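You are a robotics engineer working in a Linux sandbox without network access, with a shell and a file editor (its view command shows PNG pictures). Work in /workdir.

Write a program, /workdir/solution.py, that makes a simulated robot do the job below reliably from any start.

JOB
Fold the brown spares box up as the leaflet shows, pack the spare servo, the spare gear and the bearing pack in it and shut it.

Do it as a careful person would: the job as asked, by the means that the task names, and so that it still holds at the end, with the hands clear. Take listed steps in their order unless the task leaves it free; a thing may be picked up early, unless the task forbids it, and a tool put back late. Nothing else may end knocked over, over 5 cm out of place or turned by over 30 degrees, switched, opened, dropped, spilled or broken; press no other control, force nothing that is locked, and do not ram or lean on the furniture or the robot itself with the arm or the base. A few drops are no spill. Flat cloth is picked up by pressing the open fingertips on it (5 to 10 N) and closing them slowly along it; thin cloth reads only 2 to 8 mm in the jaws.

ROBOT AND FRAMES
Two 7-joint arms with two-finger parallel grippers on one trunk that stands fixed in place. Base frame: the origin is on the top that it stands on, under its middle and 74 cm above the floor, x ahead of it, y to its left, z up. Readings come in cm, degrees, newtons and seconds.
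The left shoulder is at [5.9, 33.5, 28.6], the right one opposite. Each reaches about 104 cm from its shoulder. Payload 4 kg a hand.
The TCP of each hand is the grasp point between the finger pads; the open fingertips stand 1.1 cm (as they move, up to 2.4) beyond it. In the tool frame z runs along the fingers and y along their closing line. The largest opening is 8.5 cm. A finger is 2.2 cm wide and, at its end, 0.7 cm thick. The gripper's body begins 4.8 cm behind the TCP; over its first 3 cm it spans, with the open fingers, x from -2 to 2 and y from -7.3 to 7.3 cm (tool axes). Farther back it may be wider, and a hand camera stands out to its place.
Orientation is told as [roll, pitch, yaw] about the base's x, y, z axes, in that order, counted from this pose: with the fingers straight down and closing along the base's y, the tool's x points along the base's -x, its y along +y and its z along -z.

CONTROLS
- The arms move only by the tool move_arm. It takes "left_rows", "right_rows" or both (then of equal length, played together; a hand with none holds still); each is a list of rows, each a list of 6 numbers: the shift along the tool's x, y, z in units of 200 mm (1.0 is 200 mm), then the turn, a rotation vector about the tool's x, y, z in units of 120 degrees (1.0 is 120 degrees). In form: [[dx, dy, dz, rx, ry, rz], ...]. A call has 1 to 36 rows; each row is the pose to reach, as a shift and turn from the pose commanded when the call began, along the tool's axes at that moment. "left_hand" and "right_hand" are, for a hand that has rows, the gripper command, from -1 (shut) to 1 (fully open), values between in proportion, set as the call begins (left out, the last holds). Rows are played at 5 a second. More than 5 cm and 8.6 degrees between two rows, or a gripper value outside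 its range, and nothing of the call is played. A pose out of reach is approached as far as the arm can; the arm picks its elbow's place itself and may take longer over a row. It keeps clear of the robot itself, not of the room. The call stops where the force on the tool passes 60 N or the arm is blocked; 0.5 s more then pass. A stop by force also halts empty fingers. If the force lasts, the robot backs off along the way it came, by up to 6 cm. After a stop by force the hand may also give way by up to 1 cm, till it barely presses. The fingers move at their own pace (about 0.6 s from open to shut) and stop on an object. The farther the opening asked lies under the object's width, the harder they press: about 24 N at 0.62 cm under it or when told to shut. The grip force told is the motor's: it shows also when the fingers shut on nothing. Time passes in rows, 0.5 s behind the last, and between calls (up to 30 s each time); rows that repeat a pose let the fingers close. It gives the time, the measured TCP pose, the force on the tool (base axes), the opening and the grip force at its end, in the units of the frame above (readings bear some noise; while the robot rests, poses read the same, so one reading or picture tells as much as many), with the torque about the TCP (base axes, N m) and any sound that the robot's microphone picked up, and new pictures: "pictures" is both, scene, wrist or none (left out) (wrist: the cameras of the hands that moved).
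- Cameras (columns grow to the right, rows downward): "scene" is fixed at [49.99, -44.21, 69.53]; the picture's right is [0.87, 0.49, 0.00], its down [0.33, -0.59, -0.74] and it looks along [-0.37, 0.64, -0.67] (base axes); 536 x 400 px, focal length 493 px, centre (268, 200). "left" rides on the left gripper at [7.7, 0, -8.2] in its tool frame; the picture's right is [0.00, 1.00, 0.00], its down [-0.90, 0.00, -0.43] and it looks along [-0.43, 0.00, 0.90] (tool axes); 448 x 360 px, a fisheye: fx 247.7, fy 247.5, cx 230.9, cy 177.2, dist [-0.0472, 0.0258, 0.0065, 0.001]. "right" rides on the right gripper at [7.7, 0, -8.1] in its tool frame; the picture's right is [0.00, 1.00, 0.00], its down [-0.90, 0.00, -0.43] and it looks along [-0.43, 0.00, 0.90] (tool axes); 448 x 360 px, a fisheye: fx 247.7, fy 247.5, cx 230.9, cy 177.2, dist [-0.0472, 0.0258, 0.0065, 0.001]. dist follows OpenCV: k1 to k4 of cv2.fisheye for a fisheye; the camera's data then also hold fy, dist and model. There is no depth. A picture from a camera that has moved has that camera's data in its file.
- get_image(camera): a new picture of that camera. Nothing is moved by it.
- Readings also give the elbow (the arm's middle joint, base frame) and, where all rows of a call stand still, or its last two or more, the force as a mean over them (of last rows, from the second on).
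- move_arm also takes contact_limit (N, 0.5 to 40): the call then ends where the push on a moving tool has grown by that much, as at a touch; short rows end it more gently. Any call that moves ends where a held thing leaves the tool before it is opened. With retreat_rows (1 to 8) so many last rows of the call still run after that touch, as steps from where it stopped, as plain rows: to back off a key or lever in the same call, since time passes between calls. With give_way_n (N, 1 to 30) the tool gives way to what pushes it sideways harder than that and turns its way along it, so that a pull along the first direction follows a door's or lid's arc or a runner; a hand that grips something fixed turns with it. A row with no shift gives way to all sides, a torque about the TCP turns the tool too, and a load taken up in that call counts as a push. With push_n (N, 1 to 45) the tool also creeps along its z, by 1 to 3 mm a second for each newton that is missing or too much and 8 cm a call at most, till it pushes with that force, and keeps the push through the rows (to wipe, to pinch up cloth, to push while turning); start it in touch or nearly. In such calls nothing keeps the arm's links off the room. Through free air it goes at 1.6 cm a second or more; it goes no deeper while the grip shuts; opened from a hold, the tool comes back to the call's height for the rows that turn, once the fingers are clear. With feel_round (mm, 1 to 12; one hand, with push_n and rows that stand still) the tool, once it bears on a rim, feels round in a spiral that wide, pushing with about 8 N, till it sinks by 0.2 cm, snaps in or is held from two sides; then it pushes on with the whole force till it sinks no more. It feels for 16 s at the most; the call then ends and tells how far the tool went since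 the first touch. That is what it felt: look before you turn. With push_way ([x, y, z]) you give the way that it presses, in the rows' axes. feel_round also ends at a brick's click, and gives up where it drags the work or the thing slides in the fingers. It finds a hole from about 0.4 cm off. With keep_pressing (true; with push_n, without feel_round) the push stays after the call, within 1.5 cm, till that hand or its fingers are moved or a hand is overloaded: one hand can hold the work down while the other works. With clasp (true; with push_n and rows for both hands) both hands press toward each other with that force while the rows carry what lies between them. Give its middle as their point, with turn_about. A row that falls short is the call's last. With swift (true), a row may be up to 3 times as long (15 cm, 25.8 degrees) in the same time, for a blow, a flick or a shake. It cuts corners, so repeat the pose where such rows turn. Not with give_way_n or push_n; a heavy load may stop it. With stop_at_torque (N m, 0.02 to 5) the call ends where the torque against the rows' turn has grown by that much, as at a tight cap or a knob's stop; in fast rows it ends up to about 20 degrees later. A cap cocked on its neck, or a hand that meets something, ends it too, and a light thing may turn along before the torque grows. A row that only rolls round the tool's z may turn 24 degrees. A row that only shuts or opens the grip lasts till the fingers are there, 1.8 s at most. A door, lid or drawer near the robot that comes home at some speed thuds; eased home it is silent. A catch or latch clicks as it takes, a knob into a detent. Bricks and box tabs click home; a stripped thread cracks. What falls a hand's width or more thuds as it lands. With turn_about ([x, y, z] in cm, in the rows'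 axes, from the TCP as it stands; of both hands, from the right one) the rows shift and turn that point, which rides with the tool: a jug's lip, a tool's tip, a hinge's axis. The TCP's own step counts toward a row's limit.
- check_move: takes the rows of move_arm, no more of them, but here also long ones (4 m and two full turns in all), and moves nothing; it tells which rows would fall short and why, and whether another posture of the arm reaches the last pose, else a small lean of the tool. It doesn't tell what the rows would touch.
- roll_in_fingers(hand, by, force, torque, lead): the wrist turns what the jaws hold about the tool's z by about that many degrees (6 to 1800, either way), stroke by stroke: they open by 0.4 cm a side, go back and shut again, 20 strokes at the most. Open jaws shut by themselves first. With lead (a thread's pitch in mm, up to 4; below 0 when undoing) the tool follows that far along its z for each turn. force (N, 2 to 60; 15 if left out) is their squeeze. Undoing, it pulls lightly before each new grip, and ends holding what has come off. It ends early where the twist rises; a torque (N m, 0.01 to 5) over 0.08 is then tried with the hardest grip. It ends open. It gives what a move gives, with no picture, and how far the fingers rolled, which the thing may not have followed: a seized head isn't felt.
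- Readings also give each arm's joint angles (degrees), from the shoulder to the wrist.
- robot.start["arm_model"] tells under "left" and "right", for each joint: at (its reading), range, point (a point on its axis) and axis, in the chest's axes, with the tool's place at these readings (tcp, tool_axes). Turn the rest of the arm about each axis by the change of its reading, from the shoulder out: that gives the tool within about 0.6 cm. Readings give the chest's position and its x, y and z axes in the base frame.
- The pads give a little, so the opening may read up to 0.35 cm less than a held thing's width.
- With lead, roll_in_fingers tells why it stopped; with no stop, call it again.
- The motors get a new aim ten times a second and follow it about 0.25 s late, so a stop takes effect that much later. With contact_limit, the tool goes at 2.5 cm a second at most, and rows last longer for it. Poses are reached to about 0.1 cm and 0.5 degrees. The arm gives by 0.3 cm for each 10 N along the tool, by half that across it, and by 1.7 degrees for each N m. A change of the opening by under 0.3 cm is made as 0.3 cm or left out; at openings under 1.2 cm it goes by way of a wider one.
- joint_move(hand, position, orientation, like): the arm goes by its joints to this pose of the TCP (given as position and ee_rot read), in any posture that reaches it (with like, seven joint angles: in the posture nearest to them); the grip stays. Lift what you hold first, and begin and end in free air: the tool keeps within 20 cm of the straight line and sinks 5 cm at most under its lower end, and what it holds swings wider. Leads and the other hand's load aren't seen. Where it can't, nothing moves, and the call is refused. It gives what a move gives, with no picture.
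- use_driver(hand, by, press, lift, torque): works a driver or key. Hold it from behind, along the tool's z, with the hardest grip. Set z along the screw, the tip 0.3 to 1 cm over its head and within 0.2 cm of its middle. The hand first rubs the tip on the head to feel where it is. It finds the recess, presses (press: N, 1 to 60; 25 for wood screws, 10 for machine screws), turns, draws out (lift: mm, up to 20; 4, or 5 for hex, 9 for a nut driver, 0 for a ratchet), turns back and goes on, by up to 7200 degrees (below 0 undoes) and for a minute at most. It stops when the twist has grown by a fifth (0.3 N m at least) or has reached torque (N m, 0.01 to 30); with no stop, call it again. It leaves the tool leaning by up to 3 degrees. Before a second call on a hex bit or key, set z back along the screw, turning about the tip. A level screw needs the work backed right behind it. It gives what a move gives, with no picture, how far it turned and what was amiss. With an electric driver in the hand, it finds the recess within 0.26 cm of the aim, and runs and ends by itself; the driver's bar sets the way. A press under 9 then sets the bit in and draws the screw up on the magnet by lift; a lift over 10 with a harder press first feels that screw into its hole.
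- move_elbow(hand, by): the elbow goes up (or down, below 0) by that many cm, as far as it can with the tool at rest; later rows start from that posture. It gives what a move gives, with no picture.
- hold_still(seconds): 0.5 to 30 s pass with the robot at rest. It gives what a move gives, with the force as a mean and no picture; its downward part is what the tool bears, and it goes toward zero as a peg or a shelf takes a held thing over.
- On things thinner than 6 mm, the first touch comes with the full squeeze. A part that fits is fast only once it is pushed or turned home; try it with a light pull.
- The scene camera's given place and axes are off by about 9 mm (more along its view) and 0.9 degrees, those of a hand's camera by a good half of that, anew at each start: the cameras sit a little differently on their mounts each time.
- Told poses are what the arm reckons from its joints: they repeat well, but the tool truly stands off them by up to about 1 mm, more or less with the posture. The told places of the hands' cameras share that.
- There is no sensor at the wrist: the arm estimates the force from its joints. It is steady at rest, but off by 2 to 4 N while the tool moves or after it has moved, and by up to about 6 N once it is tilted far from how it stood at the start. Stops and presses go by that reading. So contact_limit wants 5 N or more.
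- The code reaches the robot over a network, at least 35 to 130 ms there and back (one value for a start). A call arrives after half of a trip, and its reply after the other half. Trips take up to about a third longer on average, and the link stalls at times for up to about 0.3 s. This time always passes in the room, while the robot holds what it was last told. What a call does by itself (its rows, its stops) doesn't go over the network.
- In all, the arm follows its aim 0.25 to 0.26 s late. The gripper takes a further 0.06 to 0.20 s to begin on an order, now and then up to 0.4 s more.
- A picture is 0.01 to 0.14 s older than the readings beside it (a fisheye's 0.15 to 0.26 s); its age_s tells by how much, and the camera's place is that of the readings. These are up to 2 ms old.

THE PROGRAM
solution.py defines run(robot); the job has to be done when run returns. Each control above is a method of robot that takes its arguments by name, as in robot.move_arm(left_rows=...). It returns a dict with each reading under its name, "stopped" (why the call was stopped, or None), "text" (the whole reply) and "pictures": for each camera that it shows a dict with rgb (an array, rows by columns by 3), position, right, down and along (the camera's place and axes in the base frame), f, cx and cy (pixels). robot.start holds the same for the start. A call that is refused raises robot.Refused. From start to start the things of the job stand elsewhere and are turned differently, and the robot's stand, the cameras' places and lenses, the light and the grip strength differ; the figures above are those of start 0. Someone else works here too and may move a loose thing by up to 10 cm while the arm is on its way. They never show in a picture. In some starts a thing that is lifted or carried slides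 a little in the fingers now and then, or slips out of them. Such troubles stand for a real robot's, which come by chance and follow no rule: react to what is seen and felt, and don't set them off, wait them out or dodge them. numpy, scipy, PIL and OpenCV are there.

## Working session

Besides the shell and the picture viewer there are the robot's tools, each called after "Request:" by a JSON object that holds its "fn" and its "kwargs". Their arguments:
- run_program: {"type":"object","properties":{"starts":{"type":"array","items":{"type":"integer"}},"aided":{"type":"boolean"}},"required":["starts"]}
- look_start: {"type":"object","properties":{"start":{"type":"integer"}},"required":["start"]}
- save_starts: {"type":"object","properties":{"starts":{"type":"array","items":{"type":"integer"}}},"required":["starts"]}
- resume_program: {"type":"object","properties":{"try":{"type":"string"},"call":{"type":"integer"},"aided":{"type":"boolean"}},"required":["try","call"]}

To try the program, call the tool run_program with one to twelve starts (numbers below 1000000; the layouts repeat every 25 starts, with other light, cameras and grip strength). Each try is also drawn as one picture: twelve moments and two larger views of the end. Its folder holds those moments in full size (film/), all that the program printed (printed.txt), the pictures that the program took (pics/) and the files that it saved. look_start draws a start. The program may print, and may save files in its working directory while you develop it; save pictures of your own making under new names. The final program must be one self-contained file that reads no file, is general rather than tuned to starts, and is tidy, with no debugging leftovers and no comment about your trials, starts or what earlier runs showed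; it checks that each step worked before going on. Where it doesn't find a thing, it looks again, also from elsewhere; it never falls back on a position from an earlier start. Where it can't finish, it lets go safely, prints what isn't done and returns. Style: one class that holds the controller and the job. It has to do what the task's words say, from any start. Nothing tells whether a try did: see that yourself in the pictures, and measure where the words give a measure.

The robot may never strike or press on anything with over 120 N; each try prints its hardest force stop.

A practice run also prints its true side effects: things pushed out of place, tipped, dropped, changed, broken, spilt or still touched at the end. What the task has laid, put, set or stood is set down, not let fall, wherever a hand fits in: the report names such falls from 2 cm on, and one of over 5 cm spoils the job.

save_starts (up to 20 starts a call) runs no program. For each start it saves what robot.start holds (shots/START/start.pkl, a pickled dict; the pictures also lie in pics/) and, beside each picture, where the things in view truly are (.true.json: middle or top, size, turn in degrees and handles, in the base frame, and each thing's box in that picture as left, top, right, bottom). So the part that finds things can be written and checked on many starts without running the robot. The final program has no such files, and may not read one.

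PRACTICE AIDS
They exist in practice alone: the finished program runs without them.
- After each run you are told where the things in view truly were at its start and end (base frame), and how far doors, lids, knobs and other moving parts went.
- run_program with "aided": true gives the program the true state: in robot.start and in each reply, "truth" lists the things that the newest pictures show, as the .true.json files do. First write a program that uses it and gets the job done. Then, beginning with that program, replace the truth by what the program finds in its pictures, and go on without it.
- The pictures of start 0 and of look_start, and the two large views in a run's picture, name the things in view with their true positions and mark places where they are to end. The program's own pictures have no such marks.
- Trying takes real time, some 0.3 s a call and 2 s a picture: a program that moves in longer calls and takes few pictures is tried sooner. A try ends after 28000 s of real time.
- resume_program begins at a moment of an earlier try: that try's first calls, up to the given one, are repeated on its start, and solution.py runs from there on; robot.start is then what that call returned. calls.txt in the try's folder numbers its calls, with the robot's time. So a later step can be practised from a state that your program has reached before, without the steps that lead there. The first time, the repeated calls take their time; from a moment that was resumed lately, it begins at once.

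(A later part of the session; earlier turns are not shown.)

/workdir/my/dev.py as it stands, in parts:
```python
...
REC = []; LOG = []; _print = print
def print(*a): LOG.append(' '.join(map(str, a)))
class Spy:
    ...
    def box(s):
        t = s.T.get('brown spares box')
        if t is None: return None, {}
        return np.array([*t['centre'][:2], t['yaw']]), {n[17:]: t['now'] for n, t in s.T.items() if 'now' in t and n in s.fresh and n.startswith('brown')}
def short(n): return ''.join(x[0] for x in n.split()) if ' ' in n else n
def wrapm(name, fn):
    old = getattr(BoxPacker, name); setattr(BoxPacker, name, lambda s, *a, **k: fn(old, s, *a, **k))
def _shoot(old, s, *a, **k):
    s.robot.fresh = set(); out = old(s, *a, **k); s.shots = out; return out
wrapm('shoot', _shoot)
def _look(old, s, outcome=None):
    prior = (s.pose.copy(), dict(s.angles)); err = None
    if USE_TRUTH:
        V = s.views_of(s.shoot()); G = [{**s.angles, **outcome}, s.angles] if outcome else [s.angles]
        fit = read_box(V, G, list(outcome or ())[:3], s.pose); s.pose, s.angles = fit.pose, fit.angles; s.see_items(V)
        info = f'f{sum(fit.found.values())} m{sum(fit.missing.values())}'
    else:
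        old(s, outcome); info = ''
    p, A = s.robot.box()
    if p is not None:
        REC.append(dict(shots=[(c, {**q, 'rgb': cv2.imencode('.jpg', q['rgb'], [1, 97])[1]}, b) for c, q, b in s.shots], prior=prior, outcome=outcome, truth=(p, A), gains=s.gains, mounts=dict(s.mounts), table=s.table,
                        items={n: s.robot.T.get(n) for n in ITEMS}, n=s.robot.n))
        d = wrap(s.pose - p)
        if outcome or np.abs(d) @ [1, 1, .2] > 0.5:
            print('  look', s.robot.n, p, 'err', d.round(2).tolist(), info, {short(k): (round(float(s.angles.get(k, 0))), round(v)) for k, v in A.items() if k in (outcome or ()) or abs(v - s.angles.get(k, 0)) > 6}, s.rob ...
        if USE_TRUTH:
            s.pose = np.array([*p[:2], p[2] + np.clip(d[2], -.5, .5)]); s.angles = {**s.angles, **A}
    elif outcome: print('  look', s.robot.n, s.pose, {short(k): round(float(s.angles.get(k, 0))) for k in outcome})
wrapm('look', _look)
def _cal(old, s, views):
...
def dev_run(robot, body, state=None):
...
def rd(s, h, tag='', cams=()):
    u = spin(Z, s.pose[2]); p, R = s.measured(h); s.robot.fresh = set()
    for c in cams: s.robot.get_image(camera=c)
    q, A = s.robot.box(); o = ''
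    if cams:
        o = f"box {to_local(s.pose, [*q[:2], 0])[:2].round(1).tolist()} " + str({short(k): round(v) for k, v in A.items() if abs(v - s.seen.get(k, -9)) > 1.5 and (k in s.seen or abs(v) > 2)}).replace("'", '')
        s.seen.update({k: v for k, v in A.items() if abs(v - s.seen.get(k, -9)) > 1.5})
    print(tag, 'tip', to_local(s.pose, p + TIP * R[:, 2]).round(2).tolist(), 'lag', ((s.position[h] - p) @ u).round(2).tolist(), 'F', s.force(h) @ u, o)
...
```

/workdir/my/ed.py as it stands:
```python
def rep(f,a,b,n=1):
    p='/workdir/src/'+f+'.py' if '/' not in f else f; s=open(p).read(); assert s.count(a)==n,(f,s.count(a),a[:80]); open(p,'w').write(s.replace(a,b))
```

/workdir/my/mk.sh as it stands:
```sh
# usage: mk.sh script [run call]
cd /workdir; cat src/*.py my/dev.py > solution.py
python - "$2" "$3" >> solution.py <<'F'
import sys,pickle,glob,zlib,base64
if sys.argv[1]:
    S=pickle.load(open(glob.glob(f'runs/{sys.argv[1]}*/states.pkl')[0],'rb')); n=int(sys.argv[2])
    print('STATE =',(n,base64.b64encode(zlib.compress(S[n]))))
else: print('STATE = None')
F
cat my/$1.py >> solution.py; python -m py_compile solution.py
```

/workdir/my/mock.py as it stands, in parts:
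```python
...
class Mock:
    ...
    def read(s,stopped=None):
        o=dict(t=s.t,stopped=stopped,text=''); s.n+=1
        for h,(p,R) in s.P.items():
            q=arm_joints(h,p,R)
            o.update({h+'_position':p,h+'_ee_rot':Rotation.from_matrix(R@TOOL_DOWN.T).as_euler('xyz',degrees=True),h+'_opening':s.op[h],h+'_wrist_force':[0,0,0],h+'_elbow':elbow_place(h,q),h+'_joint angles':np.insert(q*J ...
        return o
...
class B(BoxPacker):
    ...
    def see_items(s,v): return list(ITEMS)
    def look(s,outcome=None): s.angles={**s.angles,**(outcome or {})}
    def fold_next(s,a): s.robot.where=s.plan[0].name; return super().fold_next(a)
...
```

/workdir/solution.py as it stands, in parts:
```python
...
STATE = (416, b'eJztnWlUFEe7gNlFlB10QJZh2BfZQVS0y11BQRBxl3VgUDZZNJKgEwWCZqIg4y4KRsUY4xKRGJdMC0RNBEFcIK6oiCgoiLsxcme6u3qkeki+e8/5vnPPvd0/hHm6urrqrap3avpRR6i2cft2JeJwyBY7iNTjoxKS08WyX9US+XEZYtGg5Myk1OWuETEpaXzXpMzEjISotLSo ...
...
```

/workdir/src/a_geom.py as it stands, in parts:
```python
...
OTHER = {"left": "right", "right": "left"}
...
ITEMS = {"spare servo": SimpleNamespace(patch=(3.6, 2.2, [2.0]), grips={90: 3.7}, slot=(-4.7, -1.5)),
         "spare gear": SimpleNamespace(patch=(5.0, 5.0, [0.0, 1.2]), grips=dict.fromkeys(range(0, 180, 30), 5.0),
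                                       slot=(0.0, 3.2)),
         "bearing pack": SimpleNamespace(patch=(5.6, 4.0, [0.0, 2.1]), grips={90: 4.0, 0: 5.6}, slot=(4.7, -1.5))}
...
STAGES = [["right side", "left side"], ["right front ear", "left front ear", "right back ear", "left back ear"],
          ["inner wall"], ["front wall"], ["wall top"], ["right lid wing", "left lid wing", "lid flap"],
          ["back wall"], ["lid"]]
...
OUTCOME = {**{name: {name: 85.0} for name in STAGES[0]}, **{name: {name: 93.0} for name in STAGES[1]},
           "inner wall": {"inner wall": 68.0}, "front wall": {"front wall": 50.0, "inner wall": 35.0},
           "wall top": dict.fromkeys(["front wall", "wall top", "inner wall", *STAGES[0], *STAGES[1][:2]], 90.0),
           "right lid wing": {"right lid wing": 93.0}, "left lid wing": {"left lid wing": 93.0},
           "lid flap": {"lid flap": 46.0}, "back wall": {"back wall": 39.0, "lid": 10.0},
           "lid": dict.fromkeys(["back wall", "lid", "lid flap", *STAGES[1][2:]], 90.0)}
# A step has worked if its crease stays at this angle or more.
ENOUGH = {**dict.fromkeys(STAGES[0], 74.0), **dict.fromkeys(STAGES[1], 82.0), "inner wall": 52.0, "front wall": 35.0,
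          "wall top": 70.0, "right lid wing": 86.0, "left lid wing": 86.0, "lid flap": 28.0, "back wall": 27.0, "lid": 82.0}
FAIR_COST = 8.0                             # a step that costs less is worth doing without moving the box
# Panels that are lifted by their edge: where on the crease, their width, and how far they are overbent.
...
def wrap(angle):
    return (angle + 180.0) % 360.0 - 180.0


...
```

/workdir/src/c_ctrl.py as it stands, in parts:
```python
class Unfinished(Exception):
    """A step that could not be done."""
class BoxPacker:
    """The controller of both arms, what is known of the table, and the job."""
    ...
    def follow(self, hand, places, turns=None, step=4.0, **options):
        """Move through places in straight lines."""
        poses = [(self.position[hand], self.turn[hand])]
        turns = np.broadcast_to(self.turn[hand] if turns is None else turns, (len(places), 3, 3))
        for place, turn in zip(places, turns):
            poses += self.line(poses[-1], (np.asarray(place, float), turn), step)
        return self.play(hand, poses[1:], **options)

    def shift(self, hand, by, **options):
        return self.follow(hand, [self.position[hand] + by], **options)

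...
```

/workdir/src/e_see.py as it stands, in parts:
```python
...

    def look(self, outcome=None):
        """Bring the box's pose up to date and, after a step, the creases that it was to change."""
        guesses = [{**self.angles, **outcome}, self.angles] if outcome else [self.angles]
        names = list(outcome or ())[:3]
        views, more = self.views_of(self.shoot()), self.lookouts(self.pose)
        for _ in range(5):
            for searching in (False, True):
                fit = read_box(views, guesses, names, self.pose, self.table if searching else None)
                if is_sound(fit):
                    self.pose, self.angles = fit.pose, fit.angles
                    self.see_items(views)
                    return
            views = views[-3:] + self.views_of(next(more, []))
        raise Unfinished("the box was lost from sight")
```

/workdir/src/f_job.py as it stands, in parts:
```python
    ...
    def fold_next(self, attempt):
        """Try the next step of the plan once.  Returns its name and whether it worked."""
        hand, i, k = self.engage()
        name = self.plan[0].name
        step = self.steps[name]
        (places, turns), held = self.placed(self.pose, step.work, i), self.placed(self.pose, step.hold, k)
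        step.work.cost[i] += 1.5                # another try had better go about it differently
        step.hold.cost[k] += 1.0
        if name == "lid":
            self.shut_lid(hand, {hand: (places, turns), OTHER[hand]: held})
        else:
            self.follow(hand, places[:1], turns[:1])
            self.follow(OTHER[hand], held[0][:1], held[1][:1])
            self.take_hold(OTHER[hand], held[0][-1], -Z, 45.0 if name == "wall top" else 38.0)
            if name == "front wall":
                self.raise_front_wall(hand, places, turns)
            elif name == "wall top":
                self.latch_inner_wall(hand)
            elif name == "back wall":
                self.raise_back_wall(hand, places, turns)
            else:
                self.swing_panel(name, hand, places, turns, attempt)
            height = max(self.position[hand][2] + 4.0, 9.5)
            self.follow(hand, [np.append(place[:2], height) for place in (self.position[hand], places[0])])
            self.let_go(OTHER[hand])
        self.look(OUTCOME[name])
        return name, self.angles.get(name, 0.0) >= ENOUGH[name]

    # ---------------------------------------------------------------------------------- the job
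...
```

```bash
cd /workdir; python - <<'F'
exec(open('/workdir/my/ed.py').read())
s=open('/workdir/src/a_geom.py').read(); a=s.index('# A step has worked if'); b=s.index('FAIR_COST =')
rep('a_geom',s[a:b],'''# Those to which it springs back where the tabs have not caught.
SETBACK = {"wall top": {"front wall": 52.0, "wall top": 39.0, "inner wall": 72.0}}
# A step has worked if these creases stay at these angles or more.
ENOUGH = {**{name: {name: 74.0} for name in STAGES[0]}, **{name: {name: 82.0} for name in STAGES[1]},
          "inner wall": {"inner wall": 52.0}, "front wall": {"front wall": 35.0, "inner wall": 10.0},
          "wall top": {"front wall": 78.0}, "right lid wing": {"right lid wing": 84.0},
          "left lid wing": {"left lid wing": 84.0}, "lid flap": {"lid flap": 28.0},
          "back wall": {"back wall": 25.0, "lid": -10.0}, "lid": {"back wall": 80.0, "lid": 82.0}}
''')
rep('e_see','''    def look(self, outcome=None):
        """Bring the box's pose up to date and, after a step, the creases that it was to change."""
        guesses = [{**self.angles, **outcome}, self.angles] if outcome else [self.angles]
        names = list(outcome or ())[:3]
''','''    def look(self, step=None):
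        """Bring the box's pose up to date and, after a step, the creases that it was to change."""
        guesses = [{**self.angles, **change[step]} for change in (OUTCOME, SETBACK) if step in change] + [self.angles]
        names = list(ENOUGH.get(step, ()))
''')
rep('f_job','''        self.look(OUTCOME[name])
        return name, self.angles.get(name, 0.0) >= ENOUGH[name]
''','''        self.look(name)
        return name, all(self.angles[crease] >= least for crease, least in ENOUGH[name].items())
''')
rep('/workdir/my/mock.py','def look(s,outcome=None): s.angles={**s.angles,**(outcome or {})}','def look(s,step=None): s.angles={**s.angles,**OUTCOME.get(step,{})}')
d=open('/workdir/my/dev.py').read(); a=d.index('def _look'); b=d.index("wrapm('look'")
d=d[:a]+'''def _look(old, s, step=None):
    prior = (s.pose.copy(), dict(s.angles)); names = ENOUGH.get(step, ()); n0 = s.robot.n
    try: old(s, step)
    finally:
        p, A = s.robot.box()
        REC.append(dict(shots=[(c, {**q, 'rgb': cv2.imencode('.jpg', q['rgb'], [1, 97])[1]}, b) for c, q, b in s.first], prior=prior, step=step, truth=(p, A), gains=s.gains, mounts=dict(s.mounts), table=s.table,
                        items={n: s.robot.T.get(n) for n in ITEMS}, n=s.robot.n))
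    if s.robot.n > n0 + 4: print('  NOTE look took', s.robot.n - n0, 'calls')
    if p is not None:
        d = wrap(s.pose - p)
        if step or np.abs(d) @ [1, 1, .2] > 0.5:
            print('  look', s.robot.n, p, 'err', d.round(2).tolist(), s.robot.T['brown spares box']['tilt'] or '', {short(k): (round(float(s.angles.get(k, 0))), round(v)) for k, v in A.items() if k in names or abs(v - s.angles.get(k, 0)) > 9})
    elif step: print('  look', s.robot.n, s.pose, {short(k): round(float(s.angles.get(k, 0))) for k in names})
'''+d[b:]
d=d.replace("s.shots = out; return out","s.shots = out\n    if len(out) == 3: s.first = out\n    return out")
open('/workdir/my/dev.py','w').write(d)
F
cat > my/x4.py <<'F'
def sw(self, name, hand, places, turns, attempt):
    C=(hand,); o=OTHER[hand]
    rd(self,o,'hold',C); self.follow(hand,[places[1]+0.8*Z],turns[1]); rd(self,hand,'over')
    for k in range(6):
        self.shift(hand,-0.2*Z,step=0.1); rd(self,hand,'down')
    self.follow(hand,[places[1]]); 
    for p in np.linspace(places[1],places[2],6)[1:]: self.follow(hand,[p],step=0.15); rd(self,hand,'in',C)
    for p in places[3:12]: self.follow(hand,[p],step=0.15); rd(self,hand,'up',C)
    raise Unfinished('x')
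BoxPacker.swing_panel=sw
def body(b): b.fold_next(0)
def run(robot): dev_run(robot, body, STATE)
F
python - <<'F'
# old saved states use the old plan entries; nothing to convert
F
sh my/mk.sh x4 067_start14 545
```

```text
(no output)
```

Request:
{"fn": "resume_program", "kwargs": {"try": "067_start14", "call": 545, "aided": true}}

```text
start 14: the program ran to its end; ended at 920 s after 50 calls; force stops 0; side effects: spares box lid is still touched; spares box flap is still touched; picture: runs/074_start14/film.png
truly, at the start (base frame, cm): brown spares box middle [26.5, 35.7, 0.2], turned 123.0 degrees; spare servo middle [47.8, 50.7, 1.0], turned 21.0 degrees; brown spares box inside top [26.4, 35.6, 0.3], turned 123.0 degrees; spare gear middle [25.0, 57.5, 1.0], turned -45.0 degrees; bearing pack middle [3.2, -9.8, 1.1], turned 153.0 degrees; box leaflet middle [31.5, 2.3, 13.3], turned -155.0 degrees; brown spares box inner wall middle [39.6, 44.1, 0.2], turned to 0.0 degrees (shut 90.0, open 0.0); brown spares box wall top middle [37.3, 42.6, 0.2], turned to -0.0 degrees (shut 90.0, open 0.0); brown spares box front wall middle [35.0, 41.1, 0.2], turned to -0.0 degrees (shut 90.0, open 0.0); brown spares box right front ear middle [28.7, 51.4, 0.2], turned to -0.0 degrees (shut 90.0, open 0.0); brown spares box left side middle [33.0, 25.6, 0.2], turned to 0.0 degrees (shut 90.0, open 0.0); brown spares box left front ear middle [41.7, 31.1, 0.2], turned to -0.0 degrees (shut 90.0, open 0.0); brown spares box left back ear middle [24.6, 20.2, 0.2], turned to 0.0 degrees (shut 90.0, open 0.0); brown spares box right side middle [20.0, 45.9, 0.2], turned to 0.0 degrees (shut 90.0, open 0.0); brown spares box left lid wing middle [15.7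, 15.7, 0.2], turned to 0.0 degrees (shut 90.0, open 0.0); brown spares box back wall middle [18.1, 30.3, 0.2], turned to -0.0 degrees (shut 90.0, open 0.0)
truly, at the end (base frame, cm): brown spares box middle [30.2, 27.8, 0.2], turned -58.0 degrees; spare servo middle [57.9, 61.9, 1.0], turned -1.0 degrees; brown spares box lid flap middle [54.4, 43.1, 0.7], turned to 17.3 degrees (shut 90.0, open 0.0); brown spares box lid middle [46.8, 38.3, 0.1], turned to 0.1 degrees (shut 90.0, open 0.0); brown spares box back wall middle [38.7, 33.2, 0.1], turned to -0.1 degrees (shut 90.0, open 0.0); brown spares box left back ear middle [32.5, 37.9, 2.9], turned to 90.0 degrees (shut 90.0, open 0.0); brown spares box left lid wing middle [41.1, 47.8, 0.2], turned to 0.3 degrees (shut 90.0, open 0.0); brown spares box right lid wing middle [53.0, 29.2, 0.2], turned to 0.3 degrees (shut 90.0, open 0.0); brown spares box right side middle [35.5, 19.4, 2.6], turned to 84.6 degrees (shut 90.0, open 0.0); brown spares box left side middle [24.9, 36.2, 2.5], turned to 81.6 degrees (shut 90.0, open 0.0); brown spares box left front ear middle [20.3, 29.9, 3.0], turned to 91.0 degrees (shut 90.0, open 0.0); brown spares box inner wall middle [23.2, 23.3, 5.3], turned to 72.1 degrees (shut 90.0, open 0.0); brown spares box right front ear middle [27.7, 17.9, 2.8], turned to 87.6 degrees (shut 90.0, open 0.0); brown spares box front wall middle [22.5, 22.9, 2.1], turned to 52.5 degrees (shut 90.0, open 0.0); box leaflet middle [31.5, 2.3, 13.3], turned -155.0 degrees
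truly, parts that move: brown spares box inner wall turns from 90 (shut) to 0 (open) degrees: 0 at the start, 0 to 124.2 on the way, 72.1 at the end; brown spares box wall top turns from 90 (shut) to 0 (open) degrees: -0 at the start, -0 to 73.2 on the way, 38.9 at the end; brown spares box front wall turns from 90 (shut) to 0 (open) degrees: -0 at the start, -0 to 91.6 on the way, 52.5 at the end; brown spares box right front ear turns from 90 (shut) to 0 (open) degrees: -0 at the start, -0 to 96.8 on the way, 87.6 at the end; brown spares box left side turns from 90 (shut) to 0 (open) degrees: 0 at the start, 0 to 92.2 on the way, 81.6 at the end; brown spares box left front ear turns from 90 (shut) to 0 (open) degrees: -0 at the start, -0 to 126.7 on the way, 91 at the end; brown spares box left back ear turns from 90 (shut) to 0 (open) degrees: 0 at the start, 0 to 90.3 on the way, 90 at the end; brown spares box right side turns from 90 (shut) to 0 (open) degrees: 0 at the start, 0 to 90 on the way, 84.6 at the end
UNFINISHED Unfinished('x') 50 ['fold_next:1824', 'sw:2004']
```

```bash
cd /workdir; cat runs/074*/log.txt | cut -c1-200
```

```text
== 545 lid flap t=877
  by left x 0.0 1.0 0.0 z 0.0 0.0 -1.0 hold -0.0 15.1 2.6 z 0.0 0.6 -0.8
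hold tip [-0.26, 17.08, 0.29] lag [0.0, 0.0, 0.0] F [  5.7 -13.4  38.4] box [-0.2, 0.4] {iw: 72, lbe: 90, rbe: 92, ls: 82, rfe: 88, lfe: 91, rs: 85}
over tip [0.04, 32.63, 0.92] lag [-0.04, -0.03, -0.12] F [0.6 1.2 0.5] 
down tip [0.03, 32.59, 0.65] lag [-0.04, 0.02, -0.05] F [-0.4  0.1 -0.2] 
down tip [0.01, 32.61, 0.44] lag [-0.02, -0.01, -0.04] F [0.7 0.7 1.6] 
down tip [0.03, 32.59, 0.24] lag [-0.04, 0.02, -0.04] F [-0.2  0.8  1.1] 
down tip [0.02, 32.6, 0.09] lag [-0.02, 0.01, -0.09] F [-0.2  1.1  1.1] 
down tip [0.03, 32.64, 0.0] lag [-0.03, -0.03, -0.2] F [-1.3  1.1  3.3] 
down tip [0.03, 32.64, 0.0] lag [-0.03, -0.03, -0.4] F [-1.8 -0.2  6.5] 
in tip [0.0, 32.35, 0.13] lag [-0.01, -0.02, -0.13] F [0.1 1.6 0.6] box [-0.3, 0.5] {}
in tip [0.01, 32.34, 0.16] lag [-0.01, -0.28, -0.16] F [0.7 4.7 1.2] box [-0.3, 0.5] {}
in tip [0.0, 32.33, 0.28] lag [-0.0, -0.52, -0.28] F [ 1.2 10.   0.6] box [-0.3, 0.5] {lf: 2}
in tip [0.01, 32.33, 0.36] lag [-0.01, -0.79, -0.36] F [ 1.9 12.7 -0.7] box [-0.3, 0.5] {}
in tip [0.02, 32.31, 0.43] lag [-0.02, -1.03, -0.43] F [ 1.4 15.5 -0.3] box [-0.3, 0.5] {lf: 4}
up tip [0.02, 32.3, 0.44] lag [-0.01, -1.02, -0.44] F [ 1.3 15.2 -0.3] box [-0.3, 0.5] {}
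up tip [0.02, 32.3, 0.44] lag [-0.01, -1.02, -0.44] F [ 1.5 15.3 -0.3] box [-0.3, 0.5] {}
up tip [0.02, 32.3, 0.44] lag [-0.01, -1.02, -0.44] F [ 1.4 15.5 -0.3] box [-0.3, 0.5] {}
up tip [0.03, 32.3, 0.58] lag [-0.03, -1.04, -0.44] F [ 0.7 16.5 -1. ] box [-0.3, 0.5] {lf: 6}
up tip [0.02, 32.26, 0.69] lag [-0.01, -1.02, -0.4] F [-0.6 17.  -1.4] box [-0.3, 0.5] {lf: 8}
up tip [0.01, 32.23, 0.86] lag [-0.0, -1.02, -0.43] F [ 0.8 17.1 -1.6] box [-0.3, 0.5] {lf: 10}
up tip [0.01, 32.2, 1.02] lag [-0.01, -1.02, -0.45] F [ 1.4 17.  -1.2] box [-0.3, 0.5] {lf: 13}
up tip [0.0, 32.16, 1.18] lag [0.01, -1.02, -0.48] F [ 1.3 17.2 -1.2] box [-0.3, 0.5] {lf: 15}
up tip [0.01, 32.12, 1.33] lag [-0.0, -1.02, -0.49] F [ 0.  16.5  0. ] box [-0.3, 0.5] {lf: 17}
UNFINISHED Unfinished('x') 50 ['fold_next:1824', 'sw:2004']
t=919 calls=50 real=26
```

```bash
cd /workdir && wc -l src/*.py && cat my/mk.sh && cat my/lg.sh && cat my/dev.py
```

```text
   300 src/a_geom.py
   274 src/b_moves.py
   415 src/b_vision.py
   259 src/c_ctrl.py
   171 src/d_plan.py
   130 src/e_see.py
   305 src/f_job.py
    26 src/g_end.py
  1880 total
# usage: mk.sh script [run call]
cd /workdir; cat src/*.py my/dev.py > solution.py
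python - "$2" "$3" >> solution.py <<'F'
import sys,pickle,glob,zlib,base64
if sys.argv[1]:
    S=pickle.load(open(glob.glob(f'runs/{sys.argv[1]}*/states.pkl')[0],'rb')); n=int(sys.argv[2])
    print('STATE =',(n,base64.b64encode(zlib.compress(S[n]))))
else: print('STATE = None')
F
cat my/$1.py >> solution.py; python -m py_compile solution.py
# usage: lg.sh RUNPREFIX : only the unusual lines of each log
for d in /workdir/runs/$1*; do echo "#### $(basename $d)"; python - $d/log.txt <<'G'
import sys,re
head='';by=''
for l in open(sys.argv[1]):
    l=l.rstrip()
    if l.startswith('=='): head=l; by=''; continue
    if l.startswith('  by'): by=l; continue
    bad=any(k in l for k in ('STOP','SHORT','FAILED','FINISHED','calibrate','heard','t=','NOTE')) or l.startswith('plan')
    if l.startswith('  look'):
        m=re.search(r'err \[(.*?)\]',l)
        if m:
            e=[abs(float(x)) for x in m.group(1).split(',')]; bad=e[0]+e[1]>0.8 or e[2]>1.6 or any(abs(int(a)-int(b))>8 for a,b in re.findall(r'\((-?\d+), (-?\d+)\)',l)) or not l.rstrip().endswith('}')
    if bad:
        if head: print(head+by); head=''
        print(l[:230].replace('; the commanded pose is now the measured one','').replace('hand out of reach, approached as far as the arm can','').replace("'",''))
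G
done


# ---- dev only
import pickle, time, base64, zlib, traceback
np.set_printoptions(suppress=True, linewidth=200, precision=1)
USE_TRUTH = False
REC = []; LOG = []; _print = print
def print(*a): LOG.append(' '.join(map(str, a)))
class Spy:
    def __init__(s, robot):
        s._r = robot; s.start = robot.start; s.Refused = robot.Refused; s.n = 0; s.T = {}; s.fresh = set(); s.note(robot.start)
    def note(s, o):
        for t in o.get('truth', []): s.T[t['name']] = t; s.fresh.add(t['name'])
    def __getattr__(s, k):
        f = getattr(s._r, k)
        def g(**a):
            s.n += 1; o = f(**a); s.note(o); t = o.get('text', '')
            for l in t.split('\n'):
                if 'heard' in l: print('   ', s.n, l[:100])
                if 'out of reach' in l: print('   ', s.n, 'SHORT', l[:200])
            st = o.get('stopped')
            if st and 'as was asked' not in st: print('   ', s.n, 'STOP', st[:150])
            return o
        return g
    def box(s):
        t = s.T.get('brown spares box')
        if t is None: return None, {}
        return np.array([*t['centre'][:2], t['yaw']]), {n[17:]: t['now'] for n, t in s.T.items() if 'now' in t and n in s.fresh and n.startswith('brown')}
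def short(n): return ''.join(x[0] for x in n.split()) if ' ' in n else n
def wrapm(name, fn):
    old = getattr(BoxPacker, name); setattr(BoxPacker, name, lambda s, *a, **k: fn(old, s, *a, **k))
def _shoot(old, s, *a, **k):
    s.robot.fresh = set(); out = old(s, *a, **k); s.shots = out
    if len(out) == 3: s.first = out
    return out
wrapm('shoot', _shoot)
def _look(old, s, step=None):
    prior = (s.pose.copy(), dict(s.angles)); names = ENOUGH.get(step, ()); n0 = s.robot.n
    try: old(s, step)
    finally:
        p, A = s.robot.box()
        REC.append(dict(shots=[(c, {**q, 'rgb': cv2.imencode('.jpg', q['rgb'], [1, 97])[1]}, b) for c, q, b in s.first], prior=prior, step=step, truth=(p, A), gains=s.gains, mounts=dict(s.mounts), table=s.table,
                        items={n: s.robot.T.get(n) for n in ITEMS}, n=s.robot.n))
    if s.robot.n > n0 + 4: print('  NOTE look took', s.robot.n - n0, 'calls')
    if p is not None:
        d = wrap(s.pose - p)
        if step or np.abs(d) @ [1, 1, .2] > 0.5:
            print('  look', s.robot.n, p, 'err', d.round(2).tolist(), s.robot.T['brown spares box']['tilt'] or '', {short(k): (round(float(s.angles.get(k, 0))), round(v)) for k, v in A.items() if k in names or abs(v - s.angles.get(k, 0)) > 9})
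    elif step: print('  look', s.robot.n, s.pose, {short(k): round(float(s.angles.get(k, 0))) for k in names})
wrapm('look', _look)
def _cal(old, s, views):
    ok = old(s, views); p, _ = s.robot.box()
    if not ok or p is not None and np.abs(wrap(s.pose - p)) @ [1, 1, .2] > 0.6: print('  calibrate', ok, s.pose, p)
    return ok
wrapm('calibrate', _cal)
def _plan(old, s):
    t = time.time(); old(s); o = ''; last = None
    for p in s.plan:
        if last is None or (p.pose != last).any(): o += f' | {p.pose.round()}'
        last = p.pose; o += f" {short(p.name)}:{p.cost:.0f}"
    print('plan', s.pose.round(), f'{time.time() - t:.0f}s', o)
wrapm('make_plan', _plan)
def _tow(old, s, goal):
    a = s.pose; old(s, goal); print('  tow', s.robot.n, a.round(), '->', s.pose, 'goal', goal.pose.round())
wrapm('tow', _tow)
def _carry(old, s, name, *a):
    p = s.items[name]; r = old(s, name, *a); t = s.robot.T.get(name)
    print('  carry', s.robot.n, name, p.round(), '->', s.items[name], r, t and (t['centre'], t['tilt'])); return r
wrapm('carry', _carry)
KEYS = ('gains', 'mounts', 'table', 'pose', 'angles', 'items', 'packed', 'done', 'plan')
STATES = {}
def keep(s):
    STATES[s.robot.n + getattr(s, 'n0', 0)] = pickle.dumps(({k: getattr(s, k) for k in KEYS}, ROOM, s.position, s.turn))
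def _fold(old, s, attempt):
    keep(s); print(f'== {s.robot.n + getattr(s, "n0", 0)} {s.plan[0].name} t={s.reading["t"]:.0f}'); r = old(s, attempt)
    if not r[1]: print('  FAILED', r[0])
    return r
def _engage(old, s):
    hand, i, k = old(s); st = s.steps[s.plan[0].name]; f = lambda v: ' '.join(f'{x:.1f}' for x in v)
    print('  by', hand, 'x', f(st.work.turns[i, 0][:, 0]), 'z', f(st.work.turns[i, 0][:, 2]), 'hold', f(st.hold.places[k, -1]), 'z', f(st.hold.turns[k, 0][:, 2])); return hand, i, k
wrapm('engage', _engage)
wrapm('fold_next', _fold)
def _pack(old, s, name):
    keep(s); print(f'== {s.robot.n + getattr(s, "n0", 0)} pack {name}'); return old(s, name)
wrapm('pack', _pack)
def _over(old, s, hand, seconds):
    old(s, hand, seconds)
    if VERBOSE: print('  top', hand, s.force(hand), 'j3', s.posture(hand)[1])
wrapm('overbend', _over)
VERBOSE = False
ROOM = None; _rd = room_distances
def room_distances(*a):
    global ROOM
    ROOM = a; return _rd(*a)
def dev_run(robot, body, state=None):
    global ROOM
    b = BoxPacker(Spy(robot)); t0 = time.time()
    if state:
        b.n0, blob = state; d, ROOM, b.position, b.turn = pickle.loads(zlib.decompress(base64.b64decode(blob))); b.__dict__.update(d); b.room = _rd(*ROOM)
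    try: body(b); print('FINISHED'); _print('FINISHED')
    except Exception as e:
        print('UNFINISHED', repr(e), b.robot.n, [f'{f.name}:{f.lineno}' for f in traceback.extract_tb(e.__traceback__) if f.name[0] not in '<_'][2:]); _print(LOG[-1][:300])
    finally:
        print(f't={b.reading["t"]:.0f} calls={b.robot.n} real={time.time() - t0:.0f}')
        open('log.txt', 'w').write('\n'.join(LOG) + '\n'); pickle.dump(REC, open('rec.pkl', 'wb')); pickle.dump(STATES, open('states.pkl', 'wb'))
def rd(s, h, tag='', cams=()):
    u = spin(Z, s.pose[2]); p, R = s.measured(h); s.robot.fresh = set()
    for c in cams: s.robot.get_image(camera=c)
    q, A = s.robot.box(); o = ''
    if cams:
        o = f"box {to_local(s.pose, [*q[:2], 0])[:2].round(1).tolist()} " + str({short(k): round(v) for k, v in A.items() if abs(v - s.seen.get(k, -9)) > 1.5 and (k in s.seen or abs(v) > 2)}).replace("'", '')
        s.seen.update({k: v for k, v in A.items() if abs(v - s.seen.get(k, -9)) > 1.5})
    print(tag, 'tip', to_local(s.pose, p + TIP * R[:, 2]).round(2).tolist(), 'lag', ((s.position[h] - p) @ u).round(2).tolist(), 'F', s.force(h) @ u, o)
BoxPacker.seen = {}
```

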